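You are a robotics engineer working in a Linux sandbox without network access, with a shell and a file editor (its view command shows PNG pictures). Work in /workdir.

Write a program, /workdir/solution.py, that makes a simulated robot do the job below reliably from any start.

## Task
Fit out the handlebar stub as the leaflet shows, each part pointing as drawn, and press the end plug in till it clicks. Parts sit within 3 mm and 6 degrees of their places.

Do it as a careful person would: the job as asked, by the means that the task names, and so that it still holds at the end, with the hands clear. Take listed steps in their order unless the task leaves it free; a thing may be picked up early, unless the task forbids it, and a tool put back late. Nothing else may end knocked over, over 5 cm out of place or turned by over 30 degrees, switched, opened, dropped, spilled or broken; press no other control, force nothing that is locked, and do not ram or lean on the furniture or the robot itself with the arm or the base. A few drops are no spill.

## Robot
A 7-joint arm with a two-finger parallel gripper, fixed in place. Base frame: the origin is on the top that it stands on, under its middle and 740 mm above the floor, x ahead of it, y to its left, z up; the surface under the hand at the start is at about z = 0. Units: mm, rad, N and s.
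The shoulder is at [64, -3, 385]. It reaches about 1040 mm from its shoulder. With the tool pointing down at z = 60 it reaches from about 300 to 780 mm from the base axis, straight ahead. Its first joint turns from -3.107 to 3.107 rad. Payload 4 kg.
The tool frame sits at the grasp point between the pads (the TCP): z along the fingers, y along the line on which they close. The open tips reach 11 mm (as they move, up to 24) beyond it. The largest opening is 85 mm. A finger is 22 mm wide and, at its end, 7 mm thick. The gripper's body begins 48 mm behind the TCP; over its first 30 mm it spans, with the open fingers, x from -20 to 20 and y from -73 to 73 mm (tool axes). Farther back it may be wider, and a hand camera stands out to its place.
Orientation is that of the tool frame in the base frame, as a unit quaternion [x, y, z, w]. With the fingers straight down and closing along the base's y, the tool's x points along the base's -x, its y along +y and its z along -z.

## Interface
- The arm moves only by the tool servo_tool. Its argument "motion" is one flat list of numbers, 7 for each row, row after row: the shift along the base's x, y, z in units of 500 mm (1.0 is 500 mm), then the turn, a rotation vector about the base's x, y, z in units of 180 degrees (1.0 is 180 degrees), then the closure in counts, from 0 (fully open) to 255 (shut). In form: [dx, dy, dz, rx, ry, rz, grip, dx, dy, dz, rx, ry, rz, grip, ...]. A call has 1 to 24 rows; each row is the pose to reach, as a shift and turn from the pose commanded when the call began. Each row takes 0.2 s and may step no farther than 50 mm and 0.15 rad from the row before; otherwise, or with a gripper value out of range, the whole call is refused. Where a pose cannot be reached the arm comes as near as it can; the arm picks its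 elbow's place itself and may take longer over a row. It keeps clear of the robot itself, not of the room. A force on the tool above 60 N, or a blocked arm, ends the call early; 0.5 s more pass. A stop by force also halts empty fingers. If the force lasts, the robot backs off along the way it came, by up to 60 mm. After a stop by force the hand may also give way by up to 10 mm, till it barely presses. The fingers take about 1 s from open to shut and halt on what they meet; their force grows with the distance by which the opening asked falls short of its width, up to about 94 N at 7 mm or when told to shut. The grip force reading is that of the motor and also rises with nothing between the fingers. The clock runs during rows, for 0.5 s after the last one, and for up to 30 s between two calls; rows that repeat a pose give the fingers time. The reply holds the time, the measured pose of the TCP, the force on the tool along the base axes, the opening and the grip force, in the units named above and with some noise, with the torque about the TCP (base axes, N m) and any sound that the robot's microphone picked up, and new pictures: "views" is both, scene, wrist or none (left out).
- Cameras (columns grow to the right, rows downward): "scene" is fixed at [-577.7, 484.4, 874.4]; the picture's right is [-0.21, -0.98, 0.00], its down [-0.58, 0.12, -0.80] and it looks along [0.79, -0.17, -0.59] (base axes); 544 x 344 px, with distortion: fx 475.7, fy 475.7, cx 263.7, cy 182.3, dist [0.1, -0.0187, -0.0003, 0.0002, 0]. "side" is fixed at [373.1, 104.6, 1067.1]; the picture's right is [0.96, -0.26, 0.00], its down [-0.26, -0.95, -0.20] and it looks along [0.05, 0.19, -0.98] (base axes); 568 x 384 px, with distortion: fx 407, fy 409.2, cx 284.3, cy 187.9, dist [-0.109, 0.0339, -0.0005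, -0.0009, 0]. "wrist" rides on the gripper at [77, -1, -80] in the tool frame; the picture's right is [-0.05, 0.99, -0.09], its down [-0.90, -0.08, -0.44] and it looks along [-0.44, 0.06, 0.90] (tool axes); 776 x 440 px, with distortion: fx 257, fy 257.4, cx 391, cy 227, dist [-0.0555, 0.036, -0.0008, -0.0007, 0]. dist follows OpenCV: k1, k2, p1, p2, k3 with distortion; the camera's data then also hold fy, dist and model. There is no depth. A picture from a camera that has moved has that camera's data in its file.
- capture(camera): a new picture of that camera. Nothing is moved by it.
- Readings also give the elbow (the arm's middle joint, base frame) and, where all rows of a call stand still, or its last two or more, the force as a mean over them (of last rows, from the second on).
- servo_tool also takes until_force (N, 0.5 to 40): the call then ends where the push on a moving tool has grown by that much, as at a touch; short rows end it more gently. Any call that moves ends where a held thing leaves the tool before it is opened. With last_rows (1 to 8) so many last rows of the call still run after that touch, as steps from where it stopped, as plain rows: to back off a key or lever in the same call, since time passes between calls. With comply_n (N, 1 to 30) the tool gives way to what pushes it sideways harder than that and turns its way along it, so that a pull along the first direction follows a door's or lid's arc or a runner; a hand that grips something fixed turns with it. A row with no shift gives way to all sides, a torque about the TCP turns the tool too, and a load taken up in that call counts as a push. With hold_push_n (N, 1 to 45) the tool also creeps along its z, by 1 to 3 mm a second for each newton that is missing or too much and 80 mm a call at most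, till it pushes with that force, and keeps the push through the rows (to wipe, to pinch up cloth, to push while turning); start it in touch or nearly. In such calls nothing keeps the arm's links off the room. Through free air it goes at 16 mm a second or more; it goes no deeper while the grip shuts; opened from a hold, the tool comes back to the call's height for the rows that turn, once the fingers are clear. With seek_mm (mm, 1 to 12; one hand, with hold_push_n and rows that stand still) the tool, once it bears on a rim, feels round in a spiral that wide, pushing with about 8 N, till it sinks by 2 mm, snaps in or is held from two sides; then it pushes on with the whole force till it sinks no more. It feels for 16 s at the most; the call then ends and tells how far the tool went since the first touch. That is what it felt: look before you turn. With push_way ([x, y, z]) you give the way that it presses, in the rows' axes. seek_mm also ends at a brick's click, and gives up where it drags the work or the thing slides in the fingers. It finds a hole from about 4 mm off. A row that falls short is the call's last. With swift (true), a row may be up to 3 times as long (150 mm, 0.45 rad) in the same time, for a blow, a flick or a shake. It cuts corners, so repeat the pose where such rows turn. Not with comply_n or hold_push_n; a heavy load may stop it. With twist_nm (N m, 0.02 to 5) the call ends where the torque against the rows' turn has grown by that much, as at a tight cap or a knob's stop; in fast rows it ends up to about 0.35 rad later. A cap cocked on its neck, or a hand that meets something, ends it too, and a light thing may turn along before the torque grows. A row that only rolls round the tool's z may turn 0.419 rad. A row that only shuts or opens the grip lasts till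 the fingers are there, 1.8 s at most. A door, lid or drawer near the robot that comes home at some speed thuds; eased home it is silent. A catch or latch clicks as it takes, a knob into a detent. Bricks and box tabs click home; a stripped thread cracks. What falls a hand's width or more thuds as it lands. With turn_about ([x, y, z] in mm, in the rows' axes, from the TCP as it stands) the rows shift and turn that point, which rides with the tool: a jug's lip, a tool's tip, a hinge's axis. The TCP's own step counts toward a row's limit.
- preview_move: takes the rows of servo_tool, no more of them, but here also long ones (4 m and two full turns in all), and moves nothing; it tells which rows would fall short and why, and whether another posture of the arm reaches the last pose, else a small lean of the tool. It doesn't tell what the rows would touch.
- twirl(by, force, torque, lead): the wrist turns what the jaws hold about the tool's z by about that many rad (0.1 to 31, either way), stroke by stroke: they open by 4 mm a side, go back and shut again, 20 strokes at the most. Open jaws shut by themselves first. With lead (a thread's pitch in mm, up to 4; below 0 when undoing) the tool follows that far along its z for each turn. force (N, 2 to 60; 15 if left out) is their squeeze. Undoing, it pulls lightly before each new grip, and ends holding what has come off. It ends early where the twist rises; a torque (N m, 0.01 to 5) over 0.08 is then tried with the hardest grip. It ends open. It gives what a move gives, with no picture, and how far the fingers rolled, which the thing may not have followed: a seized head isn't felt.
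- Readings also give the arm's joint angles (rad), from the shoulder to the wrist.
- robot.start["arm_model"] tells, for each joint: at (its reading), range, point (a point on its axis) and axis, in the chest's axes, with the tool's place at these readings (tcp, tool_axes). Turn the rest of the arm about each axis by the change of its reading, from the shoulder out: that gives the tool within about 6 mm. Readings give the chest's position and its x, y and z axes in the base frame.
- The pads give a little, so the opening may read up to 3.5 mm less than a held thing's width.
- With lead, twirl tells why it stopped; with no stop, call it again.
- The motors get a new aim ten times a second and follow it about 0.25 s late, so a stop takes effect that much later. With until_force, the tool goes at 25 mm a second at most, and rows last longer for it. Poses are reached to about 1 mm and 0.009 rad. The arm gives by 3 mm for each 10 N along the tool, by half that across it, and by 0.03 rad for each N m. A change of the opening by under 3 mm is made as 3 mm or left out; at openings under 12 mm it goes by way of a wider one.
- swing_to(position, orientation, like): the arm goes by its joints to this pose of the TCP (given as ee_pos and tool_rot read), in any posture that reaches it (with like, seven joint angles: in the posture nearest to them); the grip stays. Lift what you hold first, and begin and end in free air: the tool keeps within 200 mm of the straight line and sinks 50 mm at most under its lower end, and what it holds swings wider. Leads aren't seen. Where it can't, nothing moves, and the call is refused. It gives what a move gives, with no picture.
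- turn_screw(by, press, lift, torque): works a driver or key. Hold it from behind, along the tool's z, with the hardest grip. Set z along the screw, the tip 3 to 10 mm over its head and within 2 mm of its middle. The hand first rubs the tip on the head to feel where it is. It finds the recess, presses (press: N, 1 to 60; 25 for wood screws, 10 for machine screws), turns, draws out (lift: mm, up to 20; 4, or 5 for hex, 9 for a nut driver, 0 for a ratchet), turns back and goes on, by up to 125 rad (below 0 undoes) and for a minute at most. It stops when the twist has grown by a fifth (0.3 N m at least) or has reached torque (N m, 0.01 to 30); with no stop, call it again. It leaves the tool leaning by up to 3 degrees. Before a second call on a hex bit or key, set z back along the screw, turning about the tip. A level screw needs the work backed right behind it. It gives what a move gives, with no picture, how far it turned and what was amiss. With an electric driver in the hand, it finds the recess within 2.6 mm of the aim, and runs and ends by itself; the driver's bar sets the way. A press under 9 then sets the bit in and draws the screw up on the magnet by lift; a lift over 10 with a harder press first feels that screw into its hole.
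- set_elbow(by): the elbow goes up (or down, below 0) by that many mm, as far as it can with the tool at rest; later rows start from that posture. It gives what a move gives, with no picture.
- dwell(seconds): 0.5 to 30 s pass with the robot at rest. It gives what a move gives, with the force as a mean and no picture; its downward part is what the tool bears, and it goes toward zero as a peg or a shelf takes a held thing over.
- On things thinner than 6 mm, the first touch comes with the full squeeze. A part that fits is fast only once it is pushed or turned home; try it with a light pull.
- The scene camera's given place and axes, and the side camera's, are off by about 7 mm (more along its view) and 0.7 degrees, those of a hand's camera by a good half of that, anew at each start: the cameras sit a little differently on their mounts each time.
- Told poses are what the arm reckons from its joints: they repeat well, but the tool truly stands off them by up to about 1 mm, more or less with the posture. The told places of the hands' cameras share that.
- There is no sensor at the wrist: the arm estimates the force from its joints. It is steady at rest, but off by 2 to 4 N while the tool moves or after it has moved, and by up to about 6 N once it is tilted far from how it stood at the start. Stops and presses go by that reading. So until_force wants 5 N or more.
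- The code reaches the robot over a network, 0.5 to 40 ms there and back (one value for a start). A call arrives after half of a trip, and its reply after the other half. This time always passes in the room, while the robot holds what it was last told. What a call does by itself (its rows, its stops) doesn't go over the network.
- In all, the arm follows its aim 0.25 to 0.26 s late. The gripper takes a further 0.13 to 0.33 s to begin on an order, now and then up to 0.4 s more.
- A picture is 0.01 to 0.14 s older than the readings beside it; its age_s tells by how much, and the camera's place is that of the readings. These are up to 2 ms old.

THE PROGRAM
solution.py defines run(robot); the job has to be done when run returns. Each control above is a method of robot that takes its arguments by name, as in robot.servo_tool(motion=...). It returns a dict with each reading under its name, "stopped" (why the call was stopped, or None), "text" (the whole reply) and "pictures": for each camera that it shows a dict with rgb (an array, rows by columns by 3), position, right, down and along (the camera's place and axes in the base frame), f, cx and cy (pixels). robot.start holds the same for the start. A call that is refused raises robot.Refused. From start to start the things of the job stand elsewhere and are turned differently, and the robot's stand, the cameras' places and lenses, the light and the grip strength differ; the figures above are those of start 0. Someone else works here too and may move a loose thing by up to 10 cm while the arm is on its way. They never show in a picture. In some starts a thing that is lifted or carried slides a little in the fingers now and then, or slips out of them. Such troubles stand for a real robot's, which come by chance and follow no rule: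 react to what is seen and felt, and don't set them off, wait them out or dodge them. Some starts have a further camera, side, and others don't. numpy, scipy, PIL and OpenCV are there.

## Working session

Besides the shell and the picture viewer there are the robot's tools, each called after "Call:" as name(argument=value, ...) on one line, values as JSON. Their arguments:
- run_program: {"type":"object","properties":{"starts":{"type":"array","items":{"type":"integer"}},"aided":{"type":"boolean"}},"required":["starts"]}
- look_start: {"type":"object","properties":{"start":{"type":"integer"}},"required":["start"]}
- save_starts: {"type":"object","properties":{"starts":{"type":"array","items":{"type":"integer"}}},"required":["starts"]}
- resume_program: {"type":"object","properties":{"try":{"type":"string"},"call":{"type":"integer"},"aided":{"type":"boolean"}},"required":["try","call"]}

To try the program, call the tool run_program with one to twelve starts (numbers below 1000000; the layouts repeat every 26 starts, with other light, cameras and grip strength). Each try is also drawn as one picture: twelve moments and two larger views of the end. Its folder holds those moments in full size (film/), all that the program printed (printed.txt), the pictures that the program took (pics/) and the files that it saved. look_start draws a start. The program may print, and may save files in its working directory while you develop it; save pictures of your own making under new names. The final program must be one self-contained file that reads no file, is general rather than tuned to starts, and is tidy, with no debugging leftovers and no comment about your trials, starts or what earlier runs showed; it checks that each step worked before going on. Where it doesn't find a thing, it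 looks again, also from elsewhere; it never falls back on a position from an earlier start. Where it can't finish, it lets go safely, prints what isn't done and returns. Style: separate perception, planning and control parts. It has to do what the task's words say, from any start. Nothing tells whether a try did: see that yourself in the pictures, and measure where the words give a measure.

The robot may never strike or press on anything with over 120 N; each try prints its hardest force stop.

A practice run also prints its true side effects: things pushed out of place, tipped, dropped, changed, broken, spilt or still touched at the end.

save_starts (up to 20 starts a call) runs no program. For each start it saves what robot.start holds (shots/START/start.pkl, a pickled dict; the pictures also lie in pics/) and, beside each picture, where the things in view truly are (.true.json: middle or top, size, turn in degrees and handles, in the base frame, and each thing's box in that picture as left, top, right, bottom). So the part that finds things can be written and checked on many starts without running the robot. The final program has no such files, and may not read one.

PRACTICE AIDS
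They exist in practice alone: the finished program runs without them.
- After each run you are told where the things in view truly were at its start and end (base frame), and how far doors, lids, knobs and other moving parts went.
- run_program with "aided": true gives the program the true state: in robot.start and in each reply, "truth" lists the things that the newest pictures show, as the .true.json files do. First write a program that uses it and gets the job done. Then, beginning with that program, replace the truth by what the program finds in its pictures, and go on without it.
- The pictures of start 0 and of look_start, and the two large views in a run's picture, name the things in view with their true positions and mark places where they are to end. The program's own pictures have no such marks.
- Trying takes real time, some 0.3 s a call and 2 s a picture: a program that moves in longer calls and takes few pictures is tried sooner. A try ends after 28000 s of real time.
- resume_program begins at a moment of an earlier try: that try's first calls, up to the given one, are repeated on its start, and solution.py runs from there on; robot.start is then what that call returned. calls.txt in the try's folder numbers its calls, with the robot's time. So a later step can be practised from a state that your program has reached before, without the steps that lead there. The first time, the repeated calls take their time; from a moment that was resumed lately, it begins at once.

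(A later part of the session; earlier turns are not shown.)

```bash
cd /workdir; cat src/p_job.py
```

```text
# =============================================================================
# The job
# =============================================================================

MOST_STEPS = 50
MOST_IMPASSES = 3
MOST_CORRECTIONS = 5
MOST_OFFERS = 5

# A fitted part is set straight once it seems to be off by more than this share of its tolerance.
SAFE_SHARE = 0.53

# By how much the fingers fall short of a part's width, and the force that is enough to carry it.
FIRM_GRIP = (7, 11), 40
SOFT_GRIP = (4, 7.5, 11, 14.5, 18), 5.5
# A soft part that is squeezed no more than this is round enough for the tube.
LIGHT_SQUEEZES = (3.0, 2.4, 3.6)


@dataclass
class Hold:
    """A part in the fingers, the way by which it was taken, and how often it may still
    be offered to the tube before it is set down and taken anew."""

    part: Part
    grasp: Grasp
    source: Access
    offers: int

    @property
    def squashed(self):
        return self.part.kind.soft and not self.grasp.by_wall


class Job:
    """Fits the parts one after the other, checking each step."""

    def __init__(self, robot):
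        self.arm = Arm(robot)
        self.scene = self.hand = None
        self.target = self.way = self.hold = None
        self.stack_checked, self.impasses = True, 0
        self.shunned, self.corrected = [], []
        self.light_squeezes = cycle(LIGHT_SQUEEZES)

    def planner(self, tight=False):
        return Planner(self.scene, self.hand, self.arm.kinematics, self.shunned, tight)

    # Looking round

    def views_from(self, poses):
        self.arm.spread(OPENINGS[-1])
        views = []
        for pose in poses:
            try:
                self.arm.swing(pose)
                views.append(self.arm.look())
            except Hindered:
                continue
        return views

    def survey(self):
        arm, kinematics = self.arm, self.arm.kinematics
        spots = spot_stub_feet([View(p, Mount()) for p in arm.reading["pictures"].values()])
        ahead = [520 * heading(bearing(arm.pose.p) + a * DEG) for a in (0, -35, 35, -70, 70)]
        for place in [*spots[:3], *ahead]:
            views = self.views_from(viewpoints(kinematics, place, FIRST_LOOKS))
            stub = find_stub(views, place) if views else None
            if stub:
                views = self.views_from(viewpoints(kinematics, stub.pose.p, SURVEY)) or views
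                self.scene = Scene(stub, views)
                self.hand = Hand(views[0].hand.pose.inverse() @ views[0].pose)
                return
        raise Setback("the stub wasn't found")

    def look_round(self, place, looks=SEARCH):
        planner = self.planner()
        poses = [pose for pose in viewpoints(self.arm.kinematics, place, looks)
                 if planner.over_relief([pose.shifted(-40 * Z)], OPENINGS[-1])]
        views = self.views_from(poses)
        if views:
            self.scene.find_missing(views)

    def look_for(self, parts):
        """Looks for what has left its place, and farther round if none of the parts is
        known. Returns those that are."""
        scene = self.scene
        while scene.lost_at:
            place = scene.lost_at.pop()
            if scene.missing:
                self.look_round(place)
        for offset in [0 * Z] + [230 * heading(a * DEG) for a in range(20 * self.impasses, 360, 60)]:
            if not any(part.body for part in parts):
                self.look_round(scene.stub.pose.p + offset, SEARCH if offset.any() else SURVEY)
        if not any(part.body for part in parts):
            raise Impasse("it wasn't found")
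        return [part for part in parts if part.body]

    def check_stack(self):
        place = self.scene.stub.pose.p + self.scene.stack[-1].kind.height / 2 * Z
        views = self.views_from(viewpoints(self.arm.kinematics, place, INSPECTION))
        if not views:
            raise Setback("the stub couldn't be looked at")
        self.scene.check_stack(views)
        self.stack_checked = True

    # Moving along a planned way

    def enter(self, way):
        self.withdraw()
        self.target = way.poses[0]
        self.arm.swing(way.poses[-1])
        self.way = way

    def carry_to(self, way):
        """Enters a way with the held part, by a low route if there is one: it can't fall far from there."""
        arm, hold, source = self.arm, self.hold, self.way
        route = source and self.planner().low_route(hold.part, hold.grasp, arm.joints, source, way)
        if route and arm.reach(source.stretch(arm.height, route[0].p[2]) + route, 15):
            self.target, self.way = way.poses[0], way
        else:
            self.enter(way)

    def stretch_to(self, rise):
        poses = self.way.poses
        return self.way.stretch(self.arm.height, min(poses[0].p[2] + rise, poses[-1].p[2]))

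    def sink_to(self, height, force=10, step=4):
        """Goes straight down. Tells whether it ended early at a touch."""
        return self.arm.feel([self.arm.aim.shifted((height - self.arm.aim.p[2]) * Z)], force, step)

    def withdraw(self):
        if self.way:
            way = self.way.passing(self.arm.pose)
            *poses, top = way.stretch(self.arm.height, way.poses[-1].p[2])
            self.arm.reach([*poses, self.arm.kinematics.drawn_in(top)], 15)
            if self.arm.height < top.p[2] - 15:
                raise Hindered("the hand didn't come clear")
            self.way = None

    # Taking, carrying and letting go

    def approach(self, part, way):
        """Brings the open fingers round a part, looking at it on the way down. Returns the last view."""
        arm, scene, views, missing = self.arm, self.scene, [], self.scene.missing
        part.body = way.body
        play = ON_STUB if part in scene.stack else STANDING if part.upright else LYING
        self.enter(way)
        arm.spread(way.opening)
        for rise in (200, 100, 40, 0):
            if rise >= 100 and play is not ON_STUB:
                arm.move(self.stretch_to(rise))
            elif arm.feel(self.stretch_to(rise)) and arm.height > self.way.poses[0].p[2] + 2.5:
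                raise Hindered("the hand met something on its way down")
            view, before = arm.look(), part.body
            if rise >= 100:
                scene.watch(view)
            if part.body and not scene.follow(part, [view], play, earlier=views) and play is not ON_STUB:
                part.missed_at += (part.body.middle,)
                scene.forget(part)
            if scene.missing != missing or part.body.distance_moved(way.body) > 7:
                raise Setback("things aren't where they were")
            views = [view] if part.body.distance_moved(before) > 3 else [*views, view]
            self.way = way.ending_at(part.body.pose @ way.grasp.tool)
        if arm.pose.distance(self.way.poses[0], 0) > (0.7 if way.grasp.by_wall else 2):
            arm.feel(self.way.poses[:1])
        return view

    def take(self, move):
        arm, part, way = self.arm, move.part, move.picking
        view = self.approach(part, way)
        if not arm.grip(way.grasp.width, *(SOFT_GRIP if part.kind.soft and not way.grasp.by_wall else FIRM_GRIP)):
            arm.spread(way.opening)
            if part not in self.scene.stack:
                self.scene.forget(part)
            raise Hindered("the fingers didn't get hold of it")
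        across = arm.pose.R[:, 1]
        centred = part.body.pose.shifted(across * (across @ (arm.pose.p - self.way.poses[0].p)))
        self.hold = Hold(part, replace(way.grasp, tool=centred.inverse() @ arm.pose), way,
                         MOST_OFFERS * (move.purpose is Purpose.MOUNT))
        if way.grasp.by_wall:
            self.confirm_shape(view)

    def confirm_shape(self, before):
        """Lets go of a part that has lost the outline that it had in the view before."""
        part, view = self.hold.part, self.arm.look()
        standing, others = part.body, self.scene.bodies(part)
        self.check_held(view)
        if support(part.body, [view], others) < 0.75 * support(standing, [before], others):
            self.let_go()
            part.body, part.misfits = standing, part.misfits + 1
            raise Setback("it doesn't stay round when it is taken by its wall")

    def track_held(self):
        part = self.hold.part
        part.body = part.body.at(self.arm.pose @ self.hold.grasp.tool.inverse())
        return part

    def check_held(self, view, on_stub=False):
        """Sees how the part sits in the fingers. Tells whether it was made out."""
        part, grasp, tool = self.track_held(), self.hold.grasp, self.arm.pose
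        play = BY_WALL if grasp.by_wall else IN_HAND
        if part.kind is PLUG and self.scene.on_tube(part):
            play = PUSHED
        if self.hold.squashed:
            shape = part.kind.shape.flattened(grasp.tool.R[:, 1], min(1, self.arm.held_width / grasp.width))
            part.body, play = replace(part.body, shape=shape), SQUASHED
        seen = (self.scene.follow(part, [view], ON_STUB) if on_stub
                else self.scene.follow(part, [view], play, tool @ PAD_MIDDLE))
        part.body = replace(part.body, shape=part.kind.shape)
        self.hold.grasp = replace(grasp, tool=part.body.pose.inverse() @ tool)
        return seen

    def keep_to(self, way, offset=0):
        """Fits the way to the grasp as it now is, unless that needs a new plan."""
        tool = way.body.pose @ self.hold.grasp.tool
        higher = np.clip(tool.p[2] - way.poses[0].p[2], 0, 30)
        if tool.distance(way.poses[0].shifted(higher * Z), 100) > (13 if way.grasp.by_wall else 7):
            raise Setback("it slid in the fingers")
        self.way = way.ending_at(tool.shifted(offset))

    def let_go(self):
        part, self.hold = self.track_held(), None
        self.arm.spread(self.way.opening)
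        return part

    def touch_down(self, sure):
        """Lowers the held part onto the top and lets it go. Unless it is sure to stand
        where the way leads, it is to be looked for."""
        arm, way, grasp = self.arm, self.way, self.hold.grasp
        early = arm.feel(self.stretch_to(3)) or arm.feel(self.stretch_to(-1), 6, 0.5)
        sure = sure and not (early and arm.height > way.poses[0].p[2] + 3)
        part = self.let_go()
        if sure and part.upright:
            part.body = way.body
        else:
            part.tried += (grasp,)
            self.scene.forget(part)

    def set_down(self, way):
        """Puts the held part on the top by a planned way, else back where it was."""
        self.carry_to(way or self.hold.source)
        sure = way and self.check_held(self.arm.look())
        if sure:
            self.keep_to(way)
        self.arm.move(self.stretch_to(50))
        self.touch_down(sure)

    def drag(self, way):
        """Draws the held part just over the top to where the way leads."""
        arm = self.arm
        self.way, self.target = way, way.poses[0]
        if arm.feel([arm.aim.shifted(6 * Z), way.poses[0].shifted(6 * Z)], 12, 5):
            raise Hindered("it met something on the top")
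        self.touch_down(True)

    # Fitting

    def confirm_hold(self, view):
        if not self.check_held(view):
            self.hold.offers = 0
            raise Setback("it isn't in the fingers as it was taken")

    def line_up(self, way):
        """Holds the part just over the tube. Returns the tool's height as they meet."""
        arm, scene = self.arm, self.scene
        rim = scene.tube_top[2] - way.body.bottom
        self.carry_to(way)
        for gap in (HEADROOM, 5):
            arm.move(self.stretch_to(rim + gap), 12)
            view = arm.look()
            self.confirm_hold(view)
            self.keep_to(way, scene.tube_offset(view))
        arm.move(self.stretch_to(rim + 4), 3)
        return self.way.poses[0].p[2] + rim

    def thread_on(self, rim):
        """Gets the held part onto the tube's end."""
        arm, kind = self.arm, self.hold.part.kind
        self.sink_to(rim - kind.lead - 4, kind.push, 0.8)
        if arm.height > rim - kind.lead - 0.5:
            arm.press(kind.push, 3, seek_mm=4)
        self.confirm_hold(arm.look())

    def coax_on(self, rim):
        """Eases the grip on a squashed part once it rests on the tube's end, and wrings it till the
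        tube opens its bore. That spreads the fingers; till then the part slides up between them."""
        arm, hold = self.arm, self.hold
        hold.offers = 0
        self.sink_to(rim - 1, 9, 0.8)
        arm.ease(hold.grasp.width - next(self.light_squeezes))
        for _ in range(4):
            opened = arm.opening > hold.grasp.width - 1.6
            arm.wring(self.scene.tube_top, 2.5)
            if opened:
                hold.offers = MOST_OFFERS // 2
                return self.thread_on(arm.height + 2)
        self.confirm_hold(arm.look())

    def uncock(self):
        """Frees a part that jams on the tube: a soft one by setting it upright and wringing
        it, another by raising the side on which it is held."""
        arm, part, top = self.arm, self.hold.part, self.scene.tube_top
        self.check_held(arm.look())
        if part.kind.soft:
            arm.trace([arm.pose.turned(turn_onto(part.body.axis, unit(part.body.axis + 2 * Z)), top)], 3)
            for depth in (5, 7):
                arm.wring(top, depth)
        else:
            hinge = unit(np.cross(arm.pose.p - part.body.pose.p, Z))
            arm.trace([arm.pose.turned(turn(hinge * 2 * DEG), part.body.pose.p)], 3)

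    def lower(self):
        """Brings the held part down the tube and lets it go just over the way's end,
        since a push would turn the loose parts below."""
        arm, way = self.arm, self.way
        for _ in range(4):
            end = max(way.poses[0].p[2], arm.height + way.body.pose.p[2] - self.track_held().body.pose.p[2])
            if arm.height < end + 4 or not self.sink_to(end + 3, 12) or arm.height < end + 20:
                self.leave_on_stub(self.let_go())
                return
            self.uncock()
        self.hold.offers = 0
        raise Setback("it stuck on the tube")

    def leave_on_stub(self, part):
        if part not in self.scene.stack:
            self.scene.stack.append(part)
        part.body, self.stack_checked = self.scene.seat(part), False

    def mount(self, way):
        self.hold.offers -= 1
        part, rim = self.hold.part, self.line_up(way)
        flat = self.hold.squashed and self.arm.opening < self.hold.grasp.width - 1.6
        (self.coax_on if flat else self.thread_on)(rim)
        if not self.scene.on_tube(part) or part.body.axis[2] < np.cos(6 * DEG):
            part.misfits += not self.hold.offers
            raise Setback("it didn't go onto the tube")
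        self.lower()

    def straighten(self, way):
        """Turns the held part round the tube to where the way leads. A plug or a soft part
        that only hung on the tube's end is put on anew."""
        self.check_held(self.arm.look(), on_stub=True)
        start, grasp, kind = self.hold.part.body.pose, self.hold.grasp, self.hold.part.kind
        end = Pose(way.body.pose.R, np.append(way.body.pose.p[:2], start.p[2] + 1))
        self.arm.feel([start.toward(end, share) @ grasp.tool for share in np.linspace(0.2, 1, 5)], 12)
        self.way = way
        if (kind is PLUG or kind.soft) and start.p[2] > self.scene.tube_top[2] - 10:
            self.hold.offers = MOST_OFFERS
            self.mount(way)
        else:
            self.lower()

    def carry_out(self, move):
        if move.purpose is Purpose.STRAIGHTEN:
            self.corrected.append(move.part)
            self.stack_checked = False
        self.take(move)
        {Purpose.MOUNT: self.mount, Purpose.SHIFT: self.set_down, Purpose.DRAG: self.drag,
         Purpose.STRAIGHTEN: self.straighten}[move.purpose](move.placing)

    def deliver(self):
        """Goes on with a part that is still held after a setback."""
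        hold, planner = self.hold, self.planner()
        way = planner.mounting(hold.part, hold.grasp) if hold.offers else None
        if way and not way.blockers:
            self.mount(way)
        else:
            hold.offers = 0
            self.set_down(planner.setting_down(hold.part, hold.grasp))

    def press_plug(self):
        """Presses on the plug's cap with the tips of the shut fingers."""
        arm, plug = self.arm, self.scene.stack[-1]
        above = viewpoints(arm.kinematics, self.scene.stub.pose.p, STRAIGHT_DOWN)[0]
        home = Pose(above.R, self.scene.seat(plug).point(8 * Z) + finger_reach(0) * Z)
        self.enter(Access(plug.body, None, 0, [home, above], 0, []))
        arm.spread(0)
        self.stack_checked = False
        self.sink_to(home.p[2] + 16)
        self.sink_to(home.p[2] - 2, 8, 1)
        for force in (25, 45):
            if not arm.clicked:
                arm.press(force, 8)
        while not arm.clicked and arm.load < 52 and arm.height > home.p[2] - 3 and not arm.reading["stopped"]:
            arm.servo([arm.aim.shifted(-1.5 * Z)] * 2)
        if not arm.clicked:
            raise Impasse("the plug didn't click")

    # The order of things

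    def recover(self):
        """Takes note of a part that has slipped out, and brings the hand up. A part that
        won't come off the tube is left on it."""
        arm, scene = self.arm, self.scene
        if self.hold and self.hold.squashed:
            arm.grip(self.hold.grasp.width, *SOFT_GRIP)
        if self.hold and not arm.gripping:
            self.hold.part.misfits += self.hold.grasp.by_wall
            part, self.hold = self.track_held(), None
            if part in scene.stack or part in scene.due and scene.off_tube(part.body) < 8:
                self.leave_on_stub(part)
            else:
                scene.forget(part)
                self.stack_checked = not scene.stack
            if self.way:
                arm.spread(self.way.opening)
        try:
            self.withdraw()
        except Hindered:
            if self.hold and scene.on_tube(self.track_held()):
                self.leave_on_stub(self.let_go())
            raise

    def correction(self):
        """The move that sets the lowest crooked part straight, or None."""
        moves = (self.planner().straightening(part) for part in self.scene.stack
                 if not self.scene.sits_well(part, SAFE_SHARE) and self.corrected.count(part) < MOST_CORRECTIONS)
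        return next(filter(None, moves), None)

    def step(self, count):
        """Does the next thing toward having so many parts fitted. Tells whether they are."""
        scene = self.scene
        self.recover()
        if self.hold:
            self.deliver()
            return False
        if not self.stack_checked:
            self.check_stack()
        move = self.correction()
        if not move and len(scene.stack) < count:
            parts = self.look_for(scene.due)
            move = self.planner().next_move(parts) or self.planner(tight=True).next_move(parts)
            if not move:
                self.shunned.clear()
                parts[0].misfits += 1
                scene.forget(parts[0])
                raise Impasse("the hand has no way to it")
        if move:
            self.carry_out(move)
        elif count == len(LEAFLET_ORDER) and not self.arm.clicked:
            self.press_plug()
        else:
            return True
        return False

    def fit(self, count):
        self.shunned, self.impasses, self.arm.heard = [], 0, ""
        for _ in range(MOST_STEPS):
            try:
                if self.step(count):
                    return
            except Setback as setback:
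                print(f"Step {count}, {LEAFLET_ORDER[count - 1].name}: {setback}.")
                if isinstance(setback, Hindered) and self.target:
                    self.shunned.append(self.target)
                self.impasses += isinstance(setback, Impasse)
                if self.impasses == MOST_IMPASSES:
                    break
        raise Setback("too many tries failed")

    def stand_down(self):
        """Puts down what is still held and brings the hand clear."""
        for _ in range(MOST_OFFERS):
            try:
                self.recover()
                if self.hold:
                    self.hold.offers = 0
                    self.deliver()
            except Setback as setback:
                print(f"Letting go: {setback}.")

    def run(self):
        done = 0
        try:
            self.survey()
            while done < len(LEAFLET_ORDER):
                self.fit(done + 1)
                done += 1
        except Setback as setback:
            print(f"Stopped: {setback}.")
        finally:
            self.stand_down()
        faults = [f"the {part.kind.name} doesn't seem to sit as drawn"
                  for part in (self.scene.stack[:done] if done else []) if not self.scene.sits_well(part, 0.9)]
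        faults += [f"the {kind.name} isn't fitted" for kind in LEAFLET_ORDER[done:]]
        print(f"Not done: {'; '.join(faults)}." if faults else "All parts are fitted and the plug has clicked.")


def run(robot):
    Job(robot).run()
```

```bash
cd /workdir; cat src/h_plan.py
```

```text
# =============================================================================
# Planning
# =============================================================================

def tool_turn(yaw, lean=0.0):
    """The tool pointing down with its camera toward yaw; a lean lowers the camera."""
    return turn(Z * yaw) @ turn(Y * lean) @ np.diag([1.0, -1.0, -1.0])


class Kinematics:
    """The arm's postures with the elbow up."""

    def __init__(self, start):
        model = start["arm_model"]
        chest = Pose(np.transpose(start["chest axes"]), start["chest position"])
        self.known = np.array(model["at"])
        self.limits = np.array(model["range"])
        self.pivots, self.axes = chest(model["point"]), unit(model["axis"]) @ chest.R.T
        self.tool = chest @ Pose(Rotation.from_matrix(model["tool_axes"]).as_matrix().T, model["tcp"])
        self.stretched, pivots, axes = self.forward(np.zeros(7))
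        self.senses = np.sign(axes[:, 1] + axes[:, 2])
        self.shoulder = np.append(pivots[0, :2], pivots[1, 2])
        self.sideways = pivots[5, 1] - pivots[0, 1]
        self.upper, self.fore, self.hand = np.diff([*pivots[1::2, 2], self.stretched.p[2]])
        self.spans = (abs(self.upper + self.fore * np.exp(1j * (self.limits[3, 1] - 0.04))),
                      self.upper + self.fore - 11)

    def forward(self, joints):
        """The tool's pose, and each joint's pivot and axis."""
        moved, pivots, axes = Pose(), [], []
        for pivot, axis, angle in zip(self.pivots, self.axes, joints - self.known):
            pivots.append(moved(pivot))
            axes.append(moved.R @ axis)
            moved = moved @ Pose().turned(turn(axis * angle), pivot)
        return moved @ self.tool, np.array(pivots), np.array(axes)

    def wrist(self, tool):
        """The wrist's place from the shoulder."""
        return tool((0, 0, -self.hand)) - self.shoulder

    def reaches(self, tool):
        wrist = self.wrist(tool)
        return np.hypot(*wrist[:2]) > 150 and self.spans[0] < np.linalg.norm(wrist) < self.spans[1]

    def drawn_in(self, tool):
        """The tool's pose, drawn toward the robot as far as it takes to reach it."""
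        wrist = self.wrist(tool)
        excess = np.hypot(*wrist[:2]) - np.sqrt((self.spans[1] - 1) ** 2 - wrist[2] ** 2)
        return tool.shifted(-max(excess, 0) * heading(bearing(wrist)))

    def posture(self, tool, near=None):
        """Joint angles for a pose in reach, continuing those of a pose nearby."""
        wrist = self.wrist(tool)
        radius = np.hypot(*wrist[:2])
        out = np.sqrt(radius ** 2 - self.sideways ** 2)
        waist = bearing(wrist) - np.arcsin(self.sideways / radius)
        elbow = np.arccos(np.clip((out ** 2 + wrist[2] ** 2 - self.upper ** 2 - self.fore ** 2)
                                  / (2 * self.upper * self.fore), -1, 1))
        lift = np.arctan2(out, wrist[2]) - np.arctan2(
            self.fore * np.sin(elbow), self.upper + self.fore * np.cos(elbow))
        rest = (turn(Z * waist) @ turn(Y * (lift + elbow))).T @ tool.R @ self.stretched.R.T
        joints = self.senses * [waist, lift, 0, elbow, np.arctan2(rest[1, 2], rest[0, 2]),
                                angle_between(rest[:, 2], Z), np.arctan2(rest[2, 1], -rest[2, 0])]
        near = np.zeros(7) if near is None else near
        if abs(wrap(joints[4] - near[4])) > np.pi / 2 + abs(joints[5]):
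            joints[4:] = joints[4] + np.pi, -joints[5], joints[6] + np.pi
        return near + wrap(joints - near)

    def postures(self, poses, joints=None):
        """Joint angles for poses that follow one another."""
        return np.array([joints := self.posture(pose, joints) for pose in poses])

    def line(self, joints, start, end):
        """Poses of the tool on a straight line, rolling the way that the joints allow."""
        first, last, poses = self.posture(start, joints), self.posture(end), []
        for share in np.linspace(0, 1, 2 + int(start.distance(end, 0) / 15 + np.abs(last - first).max() * 10)):
            between, rolled = start.toward(end, share), self.forward(first + share * (last - first))[0].R
            along = unit(start.R[:, 2] + share * (end.R[:, 2] - start.R[:, 2]))
            poses.append(Pose(turn_onto(rolled[:, 2], along) @ rolled, between.p))
        return poses

    def legs(self, joints, tool):
        """Poses and postures that lead from the joints to the tool's pose without sinking."""
        start = self.forward(joints)[0]
        low, high = (self.limits + (0.02, -0.02)).T
        end, legs = np.clip(self.posture(tool), low, high), []
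        for share in np.linspace(0, 1, 2 + int(np.abs(end - joints).max()))[1:-1]:
            posture = joints + share * (end - joints)
            pose = self.forward(posture)[0]
            tilt = angle_between(pose.R[2], start.R[2] + share * (tool.R[2] - start.R[2]))
            height = start.toward(tool, share).p[2] + 80 * tilt
            raised = self.posture(self.drawn_in(pose.shifted((height - pose.p[2]) * Z)), posture)
            raised[5] = min(raised[5], high[5] - 0.15)
            legs.append((self.forward(raised)[0], posture))
        return legs + [(tool, end)]

    def strain(self, joints):
        """Grows from 0 as joints come near their ends and the upper arm near the robot's
        mast; over 1 the other joints can't make up for it."""
        upper_arm = np.linspace(self.shoulder, self.forward(joints)[1][3], 20)[:, :2]
        crowding = max(0, 140 - np.linalg.norm(upper_arm - MAST, axis=1).min()) / 60
        joints = joints.copy()
        if abs(joints[5]) < 0.25:
            joints[4], joints[6] = 0, joints[4] + joints[6]
        room = np.minimum(joints - self.limits[:, 0], self.limits[:, 1] - joints)
        return crowding + max(0, 0.7 - 2 * room[[4, 6]].min(), 1.2 - 6 * room[[0, 1, 5]].min())


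# Looks at a place: the camera's side (degrees from the far one), how far out and how high.
FIRST_LOOKS = ((150, 100, 400), (90, 60, 400))
SURVEY = ((150, 160, 345), (120, 15, 300), (90, 160, 345), (30, 160, 345), (0, 15, 300),
          (-30, 160, 345), (-90, 160, 345), (-120, 15, 300), (-150, 160, 345))
SEARCH = ((135, 70, 330), (45, 70, 330), (-45, 70, 330), (-135, 70, 330))
INSPECTION = ((150, 80, 305), (30, 80, 305), (-90, 80, 305))
STRAIGHT_DOWN = ((90, 0, 305), (-90, 0, 305), (0, 0, 305))


def viewpoints(kinematics, place, looks):
    """The tool's poses for those of the looks that the arm can take."""
    poses = []
    for side, out, height in looks:
        yaw = bearing(place - kinematics.shoulder) + side * DEG
        tool = Pose(tool_turn(yaw, -out / 16 * DEG), place + out * heading(yaw) + height * Z)
        poses.append(kinematics.drawn_in(tool))
    return [p for p in poses if kinematics.reaches(p) and kinematics.strain(kinematics.posture(p)) < 1]


LEANS = range(-55, 46, 5)


@dataclass(frozen=True, eq=False)
class Grasp:
    """The tool's pose in a part's frame. Grasps of one family mount a part alike."""

    tool: Pose
    width: float
    cost: float = 0.0
    family: tuple = ()
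    by_wall: bool = False

    @property
    def spot(self):
        return self.tool(PAD_MIDDLE.p)


def pinching_pose(centre, width, depth, yaw, lean, spot=0):
    """The tool's pose with the centre at a spot of the pads' breadth at its height."""
    side, slope = (1 if lean >= 0 else -1), max(np.tan(abs(lean)), 1e-6)
    far = max(-depth / slope, depth * slope - PAD_WIDTH / np.cos(lean))
    corner = centre - depth * Z - side * np.interp(spot, (-1, 1), (far, depth * slope)) * heading(yaw)
    rotation = tool_turn(yaw, lean)
    return Pose(rotation, corner - rotation @ (side * PAD_WIDTH / 2, 0, finger_reach(width)))


@lru_cache(16)
def grasps_of(kind, scale):
    """All grasps of an upright part, the best first."""
    found = [Grasp(pinching_pose(np.multiply(p.centre, scale), p.width * scale,
                                 (p.depth + 1.5) * scale - 1.5, yaw * DEG, lean * DEG, spot),
                   p.width * scale, p.cost + abs(lean - p.lean) / (50 if lean > 0 else 35) + abs(spot),
                   (p, lean, 0 if kind.round else yaw, spot))
             for p in kind.pinches for yaw in p.yaws for lean in LEANS for spot in p.spots]
    return sorted(found, key=lambda grasp: grasp.cost)


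@lru_cache(16)
def wall_grasps(kind, scale):
    """All grasps of an upright sleeve with the corner of one pad in its bore, the best first."""
    chord, found = 14 * scale, []
    inner, outer = np.sqrt((BORE * scale) ** 2 - chord ** 2 / 4), kind.shape.solids[0].radius * scale
    for lean, side, yaw in lattice((45, 35, 25, -25, -35, -45), (-90, 90), ALL_YAWS).reshape(-1, 3):
        centre = kind.height * scale * Z + (inner + outer) / 2 * heading(yaw + side * DEG)
        tool = pinching_pose(centre, outer - inner, chord * np.sin(2 * abs(lean) * DEG) / 2, yaw, lean * DEG)
        found.append(Grasp(tool, outer - inner, (45 - abs(lean)) / 40 + (lean < 0), (lean, side), True))
    return sorted(found, key=lambda grasp: grasp.cost)


def fallen_grasps(kind, body):
    """All grasps of a part that lies on another face."""
    up, floor, found = body.pose.R[2], body.bottom, []
    waists = [waist for solid in kind.shape.solids for waist in solid.waists(up)]
    for i, (centre, across, width) in enumerate([*waists, *kind.spans]):
        if abs(across @ up) < 0.3 and 8 < width < 60:
            cost = np.linalg.norm(centre - kind.shape.middle) / 40 if i < len(waists) else -1
            cost += 2 * (abs(across @ up) > 0.15)
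            centre, width = body.point(centre), width * body.scale
            for side, lean, spot in lattice((-90, 90), LEANS, (0, -0.5, 0.5)).reshape(-1, 3):
                tool = body.pose.inverse() @ pinching_pose(
                    centre, width, min(centre[2] - floor - 0.8, 8),
                    bearing(body.pose.R @ across) + side * DEG, lean * DEG, spot)
                if kind.reversible and tool.R[2, 2] > 0:
                    tool = kind.reversal(body.scale) @ tool
                found.append(Grasp(tool, width, cost + abs(lean) / 100 + abs(spot), (*centre, side, spot)))
    return found


def rough_grasps(body):
    """Grasps from all sides that are good enough to draw a body over the top, the best first."""
    floor, found = body.bottom, []
    for centre in [body.point(solid.ball[0]) for solid in body.shape.solids if solid.ball[1] > 12]:
        for spot, lean, yaw in lattice((0, -0.7, 0.7), LEANS[::2], ALL_YAWS).reshape(-1, 3):
            tool = pinching_pose(centre, 30, min(centre[2] - floor - 0.8, 8), yaw, lean * DEG, spot)
            x, y, z = tool.local(body.skin).T
            between = y[(np.abs(x) < PAD_WIDTH / 2 + 1) & (z < finger_reach(30) + 1)]
            width = np.ptp(between) if len(between) else 0
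            if 8 < width < 65:
                tool = tool @ Pose(p=(between.min() + width / 2) * Y)
                found.append(Grasp(body.pose.inverse() @ tool, width,
                                   max(0, width - 33) / 8 + abs(lean) / 60 + 2 * abs(spot)))
    return sorted(found, key=lambda grasp: grasp.cost)


@dataclass(frozen=True)
class Release:
    """How a part is let go over the origin of a level top, and how it then comes to lie."""

    held: Pose
    lying: Pose
    cost: float


def best_release(kind, scale, grasp, hand):
    """The release that leaves a part most nearly upright after the shortest fall."""
    shape, away, best = kind.shape, -grasp.tool.R[:, 2], None
    middle, axis = shape.middle * scale, unit(np.cross(away, Z))
    pieces = [(middle - grasp.tool(piece.corners), distance) for spare in (0, 9)
              for piece, distance in hand.pieces(round(grasp.width + spare))]
    for tilt in np.arange(0, angle_between(away, Z) + DEG, 5 * DEG):
        held = turn(axis * tilt)
        height = max(shape.standing_height(held[2]) * scale + 0.3,
                     *[(arms @ held[2]).max() + distance for arms, distance in pieces])
        fall = height - shape.standing_height(held[2]) * scale
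        if best is None or best.cost > 0.3 + fall / 4:
            rest = max((shape.settled(*turn(axis * (tilt + doubt))[2].round(2)) for doubt in (0, 10 * DEG)),
                       key=kind.tilt) if tilt else Z
            rest = Z if rest[2] > 0.99 else rest
            low = shape.standing_height(rest) * scale + 0.3
            best = cheapest([best, Release(
                Pose(held, height * Z) @ Pose(p=-middle),
                Pose(turn_onto(held @ rest, Z) @ held, low * Z) @ Pose(p=-middle),
                0.3 * (tilt > 0) + fall / 4 + (height - low) / 12 + 4 * kind.tilt(rest))])
    return best


@dataclass(eq=False)
class Access:
    """A way for the hand to a body: poses from the grasp up to where the arm may swing."""

    body: Body
    grasp: Grasp
    opening: float
    poses: list
    cost: float
    blockers: list

    def at_height(self, height):
        x, y, z = np.transpose([pose.p for pose in self.poses])
        return Pose(self.poses[0].R, (np.interp(height, z, x), np.interp(height, z, y), height))

    def stretch(self, start, end):
        """The poses on the way from one height of the tool to another."""
        passed = [pose for pose in self.poses if (pose.p[2] - start) * (pose.p[2] - end) < 0]
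        return passed[::-1 if end < start else 1] + [self.at_height(end)]

    def in_grasp(self, grasp):
        return replace(self, grasp=grasp, body=self.body.at(self.poses[0] @ grasp.tool.inverse()))

    def ending_at(self, tool):
        return replace(self, poses=[tool.shifted(pose.p - self.poses[0].p) for pose in self.poses])

    def passing(self, tool):
        return self.ending_at(tool.shifted(self.poses[0].p - self.at_height(tool.p[2]).p))


Purpose = Enum("Purpose", "MOUNT SHIFT DRAG STRAIGHTEN")


@dataclass
class Move:
    """Which part to take next, how to take it and how to put it on the stub or the top."""

    purpose: Purpose
    part: Part
    picking: Access
    placing: Access

    @property
    def cost(self):
        return self.picking.cost + self.placing.cost


def cheapest(options):
    return min(filter(None, options), key=lambda option: option.cost, default=None)


HEADROOM = 22


class Planner:
    """Chooses grasps and ways for the hand in the scene as it stands. A tight planner
    keeps no margin from the things that aren't modelled, and would rather mount a part
    in an awkward grasp than clear another out of the way."""

    BLOCKED = 4.0

    def __init__(self, scene, hand, kinematics, shunned=(), tight=False):
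        self.scene, self.hand, self.kinematics, self.shunned = scene, hand, kinematics, shunned
        margin = ndimage.minimum_filter if tight else ndimage.maximum_filter
        self.heights = margin(scene.relief.heights(scene.bodies()), 3)
        self.scale, self.swing_level = scene.stub.scale, scene.tube_top[2] + 70
        self.clearing_cost, self.reserved, self.known_sites = self.BLOCKED if tight else 1.8, [], {}

    def way_up(self, tool, body, straight, aside):
< truncated lines 316-382 >
...stub or grasp.by_wall else (18, 9):
                    option = Access(body, grasp, grasp.width + spare, poses,
                                    strain + 0.3 * aside.any() + 0.2 * (spare < 18), [])
                    found = cheapest([found, self.checked(option, part, on_stub)])
                    if found and found.cost < option.cost + 0.2 and not found.blockers:
                        break
                if found:
                    return found
        return None

    def checked(self, access, part, on_stub):
        """The access with the cost of tight places and of loose parts in its way, or None."""
        poses, opening, body = access.poses, access.opening, access.body
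        if (not self.over_relief(poses, opening)
                or not access.grasp.by_wall and self.clearance(poses, opening, body) < 0):
            return None
        tightest, blockers = 20, []
        for fixed in [self.scene.stub, *[p.body for p in self.scene.stack if p is not part], ROBOT_STAND]:
            room = self.clearance(poses, opening, fixed, None if on_stub else body)
            if room < (0 if on_stub else 2):
                return None
            tightest = tightest if on_stub else min(tightest, room)
        for other in self.scene.loose:
            if other is not part:
                room = self.clearance(poses, opening, other.body, body)
                if room < 2.5 or (on_stub and body.distance(other.body.skin).min() < 3):
                    blockers.append(other)
                else:
                    tightest = min(tightest, room)
        clearing = len(blockers) * (self.clearing_cost if on_stub else self.BLOCKED)
        return replace(access, blockers=blockers, cost=access.cost + max(0, 10 - tightest) / 15 + clearing)

    def low_route(self, part, grasp, joints, source, goal):
        """Poses that carry a part from one way to another no higher than the things round
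        it call for, or None. The arm would drop its elbow rather than roll its forearm far."""
        kinematics, relief, held = self.kinematics, self.scene.relief, part.body.at(grasp.tool.inverse())
        heights = np.maximum(self.heights, self.scene.level)
        for body in self.scene.bodies(part) + [ROBOT_STAND]:
            np.maximum.at(heights, relief.index(body.skin), body.skin[:, 2])
        heights = ndimage.maximum_filter(heights, 5) + HEADROOM
        skin = np.vstack([held.skin] + [shape.skin(10) for shape, _ in self.hand.pieces(round(grasp.width))])
        line = kinematics.line(joints, *(way.at_height(way.poses[0].p[2] + 50) for way in (source, goal)))
        places = np.array([pose.p for pose in line])
        lifts = [max(0, (heights[relief.index(points)] - points[:, 2]).max()) for points in (p(skin) for p in line)]
        needs = np.minimum(places[:, 2] + lifts, max(source.poses[-1].p[2], goal.poses[-1].p[2]))
        levels = [needs[np.hypot(*(places - place).T[:2]) < 70].max() for place in places]
        route = [kinematics.drawn_in(pose.shifted((min(max(levels[:i + 1]), max(levels[i:])) - pose.p[2]) * Z))
                 for i, pose in enumerate(line)]
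        if not all(kinematics.reaches(a) and np.hypot(*(a.p - b.p)[:2]) < 25 for a, b in zip(route, line)):
            return None
        postures = kinematics.postures(route, joints)
        return route if np.ptp(postures[:, 4]) < 2.1 and self.arm_strain(postures) <= 1 else None

    def picking(self, part, grasp):
        """The best way to a loose part, the grasp's own cost included."""
        body = part.body
        poses = [body.pose] + [body.pose @ part.kind.reversal(body.scale)] * part.kind.reversible
        way = cheapest(self.access(part, body.at(pose), grasp) for pose in poses
                       if (pose.R @ grasp.tool.R)[2, 2] < -0.4)
        return way and replace(way, cost=way.cost + grasp.cost)

    def mounting(self, part, grasp, yaws=None):
        """The best way to bring a part down the stub. Where the hand has no room, the
        part slides the last bit."""
        seat, best = self.scene.seat(part), None
        for slide, cost in part.kind.slides:
            for yaw in yaws or (ALL_YAWS if part.kind.round else [0]):
                if best is None or best.cost > cost + 0.25:
                    body = seat.at(seat.pose @ Pose(turn(Z * yaw), slide * Z))
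                    found = self.access(part, body, grasp, on_stub=True)
                    best = cheapest([best, found and replace(found, cost=found.cost + cost)])
        return best

    def mountings(self, part):
        """The ways to mount a part in its better grasps, the best first. A soft one is
        taken by its wall and across by turns, till it goes on."""
        ways, found = {}, []
        grasps = wall_grasps if part.kind.soft and part.misfits % 2 == 0 else grasps_of
        for grasp in grasps(part.kind, self.scale):
            if all(grasp.cost < way.grasp.cost + way.cost + 0.5 for way in found):
                if grasp.family not in ways:
                    ways[grasp.family] = self.mounting(part, grasp)
                if ways[grasp.family]:
                    found.append(ways[grasp.family].in_grasp(grasp))
        return sorted(found, key=lambda way: way.grasp.cost + way.cost)

    def release(self, part, grasp):
        return best_release(part.kind, self.scale, grasp, self.hand)

    def righting_grasps(self, part, body):
        """The grasps of a fallen part, first those in which it can best be stood up.
        Spots at which that has been tried before come later."""
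        def cost(grasp):
            tries = sum(np.linalg.norm(grasp.spot - other.spot) < 15 for other in part.tried)
            return grasp.cost + self.release(part, grasp).cost + tries

        return sorted((replace(grasp, cost=cost(grasp)) for grasp in fallen_grasps(part.kind, body)),
                      key=lambda grasp: grasp.cost)

    def handiness(self, part):
        """How free, how easy to reach and how far from the top's edges each place on it is;
        0 where there is no room."""
        scene, relief = self.scene, self.scene.relief
        free = np.isinf(self.heights)
        for body in scene.bodies(part) + [*map(scene.seat, scene.parts), ROBOT_STAND, *self.reserved]:
            free[relief.index(body.skin)] = False
        radius = np.linalg.norm((relief.places - self.kinematics.shoulder)[..., :2], axis=2)
        room, inland = relief.depth_in(free & relief.nearby), relief.depth_in(relief.top)
        return (200 + np.minimum(room, 110) + inland / 4 - np.abs(radius - 510) / 4) * (room > 35)

    def roomy_places(self, part):
        """Places on the top for a part, the handiest first, and one near where it is."""
        places, score = self.scene.relief.places, self.handiness(part)
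        peaks = (score == ndimage.maximum_filter(score, 11)) & (score > 0)
        near = (score - np.linalg.norm(places - part.body.middle, axis=2)).argmax()
        found = [*places[peaks][np.argsort(-score[peaks])[:5]], places.reshape(-1, 3)[near]]
        return [(x, y, self.scene.level) for x, y, _ in found]

    def sites(self, part, lying):
        """Level frames on the top for a part that will lie so, each with the cost of
        taking it from there as the next move needs, the best first."""
        body, wanted, found = part.body.at(lying), {}, []
        upright = part.kind.stands(lying)
        for grasp in ([way.grasp for way in self.mountings(part)] if upright
                      else self.righting_grasps(part, body)):
            wanted.setdefault(grasp.family, grasp)
        for rank, place in enumerate(self.roomy_places(part)):
            frames = [Pose(turn(Z * yaw), place) for yaw in ALL_YAWS[::2]]
            ways = [cheapest(self.access(part, body.at(frame @ lying), grasp)
                             for grasp in list(wanted.values())[:3]) for frame in frames]
            ways = [cheapest(ways)] * len(ways) if part.kind.round and upright else ways
            found += [((way.cost if way else self.BLOCKED) + rank / 10, frame)
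                      for way, frame in zip(ways, frames)]
        return sorted(found, key=lambda option: option[0])

    def track_is_free(self, part, picking, end):
        """Whether a part that was taken so can go just over the top to the tool's end pose."""
        kinematics, relief, start = self.kinematics, self.scene.relief, picking.poses[0]
        joints, width = kinematics.posture(start, kinematics.posture(picking.poses[-1])), picking.grasp.width
        for i, share in enumerate(np.linspace(0, 1, 2 + int(start.distance(end, 100) / 15))[1:]):
            tool = start.toward(end, share)
            body, joints = part.body.at(tool @ picking.grasp.tool.inverse()), kinematics.posture(tool, joints)
            if (not kinematics.reaches(tool) or kinematics.strain(joints) > 0.7
                    or not self.over_relief([tool], width)
                    or i > 1 and np.isfinite(self.heights[relief.index(body.skin)]).any()
                    or any(self.clearance([tool, tool], width, other, body) < min(2 * i, 5)
                           for other in self.scene.bodies(part) + [ROBOT_STAND])):
                return False
        return True

    def carrying_cost(self, part, picking, placing):
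        """Grows with the height from which a part could fall between two ways."""
        joints = self.kinematics.posture(picking.poses[0], self.kinematics.posture(picking.poses[-1]))
        route = self.low_route(part, picking.grasp, joints, picking, placing) or placing.poses
        return max(0, max(pose.p[2] for pose in route) - placing.poses[0].p[2] - 100) / 300

    def setting_down(self, part, grasp, picking=None, drawn=False):
        """The best way to put a held part on the top, or None. A part that is drawn from
        where it was picked needs a free track."""
        release, best = self.release(part, grasp), None
        key = (part, *release.lying.R.round(1).ravel())
        if key not in self.known_sites:
            self.known_sites[key] = self.sites(part, release.lying)
        for cost, frame in self.known_sites[key]:
            body = part.body.at(frame @ release.held)
            if cost < (best.cost if best else 2 if drawn else np.inf) and body.distance_moved(part.body) > 25:
                way = self.access(part, body, grasp, aslant=not part.kind.stands(release.held))
                if way and not way.blockers and (not drawn or self.track_is_free(part, picking, way.poses[0])):
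                    cost += self.carrying_cost(part, picking, way) if picking and not drawn else 0
                    best = cheapest([best, replace(way, cost=way.cost + cost)])
        return best

    def shifting(self, part, waiting=()):
        """A move that brings a part to a better place or stands it up, or first shifts
        one that is in its way."""
        pickings = []
        for grasp in (grasps_of(part.kind, self.scale) if part.upright
                      else self.righting_grasps(part, part.body)):
            if sum(way.cost < grasp.cost + 0.2 for way in pickings) < 6:
                way = self.picking(part, grasp)
                if way and not set(way.blockers) & set(waiting):
                    pickings.append(way)
        pickings.sort(key=lambda way: way.cost)
        free, best = [way for way in pickings if not way.blockers][:8], None
        for purpose in [Purpose.DRAG] * bool(part.upright) + [Purpose.SHIFT]:
            moves = (Move(purpose, part, way, self.setting_down(part, way.grasp, way, purpose is Purpose.DRAG))
                     for way in free)
            best = best or cheapest(move for move in moves if move.placing)
        for blocker in dict.fromkeys(p for way in pickings for p in way.blockers):
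            best = best or self.shifting(blocker, (*waiting, part))
        return best or self.dragging(part)

    def dragging(self, part):
        """A move that draws a part out of a spot where it can't be taken, or None."""
        body = part.body
        shifts = np.array([0 * Z] + [far * heading(yaw) for far in (60, 120) for yaw in ALL_YAWS[::2]])
        scores = self.handiness(part)[self.scene.relief.index(body.middle + shifts)]
        shifts = [shifts[i] for i in np.argsort(-scores) if scores[i] > scores[0] + 10]
        for picking in (self.access(part, body, grasp) for grasp in rough_grasps(body) if shifts):
            for shift in shifts if picking and not picking.blockers else ():
                placing = self.access(part, body.at(body.pose.shifted(shift)), picking.grasp)
                if placing and not placing.blockers and self.track_is_free(part, picking, placing.poses[0]):
                    return Move(Purpose.DRAG, part, picking, placing)
        return None

    def straightening(self, part):
        """A move that turns a fitted part toward its seat and brings it down, or None.
        One that is down already is best taken far from the tube."""
        scene, down = self.scene, self.scene.is_down(part)
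        yaw = scene.yaw_on_stub(part.body)
        yaw -= 0 if part.kind.round else np.clip(yaw, -40 * DEG, 40 * DEG)
        turned = part.body.at(scene.seat(part).pose @ Pose(turn(Z * yaw)))
        for grasp in sorted(grasps_of(part.kind, self.scale),
                            key=lambda grasp: grasp.cost - down * np.hypot(*grasp.spot[:2]) / 10):
            picking = self.access(part, part.body, grasp, on_stub=True, aslant=down)
            if picking and all(self.clearance([picking.poses[0]] * 2, grasp.width, other.body) > -1
                               for other in scene.stack if other is not part):
                placing = (self.access(part, turned, grasp, on_stub=True, aslant=True) if down
                           else self.mounting(part, grasp, [yaw]))
                if placing and not picking.blockers + placing.blockers:
                    return Move(Purpose.STRAIGHTEN, part, picking, placing)
        return None

    def next_move(self, parts):
        """The move that brings one of these like parts nearer to being fitted, or None."""
        placings, best = self.mountings(parts[0]), None
        if not placings:
            return None
        if placings[0].blockers:
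            self.reserved = [Body(self.hand.wrist, placings[0].poses[0])]
        for move in filter(None, map(self.shifting, placings[0].blockers + self.scene.overhung_by(parts[0]))):
            return move
        for placing in placings:
            for part in parts:
                promising = not best or placing.grasp.cost + placing.cost < best.cost
                if part.upright and promising and not placing.blockers:
                    picking = self.picking(part, placing.grasp)
                    if picking and not picking.blockers:
                        best = cheapest([best, Move(Purpose.MOUNT, part, picking, placing)])
        for part in parts:
            best = best or self.shifting(part)
        return best
```

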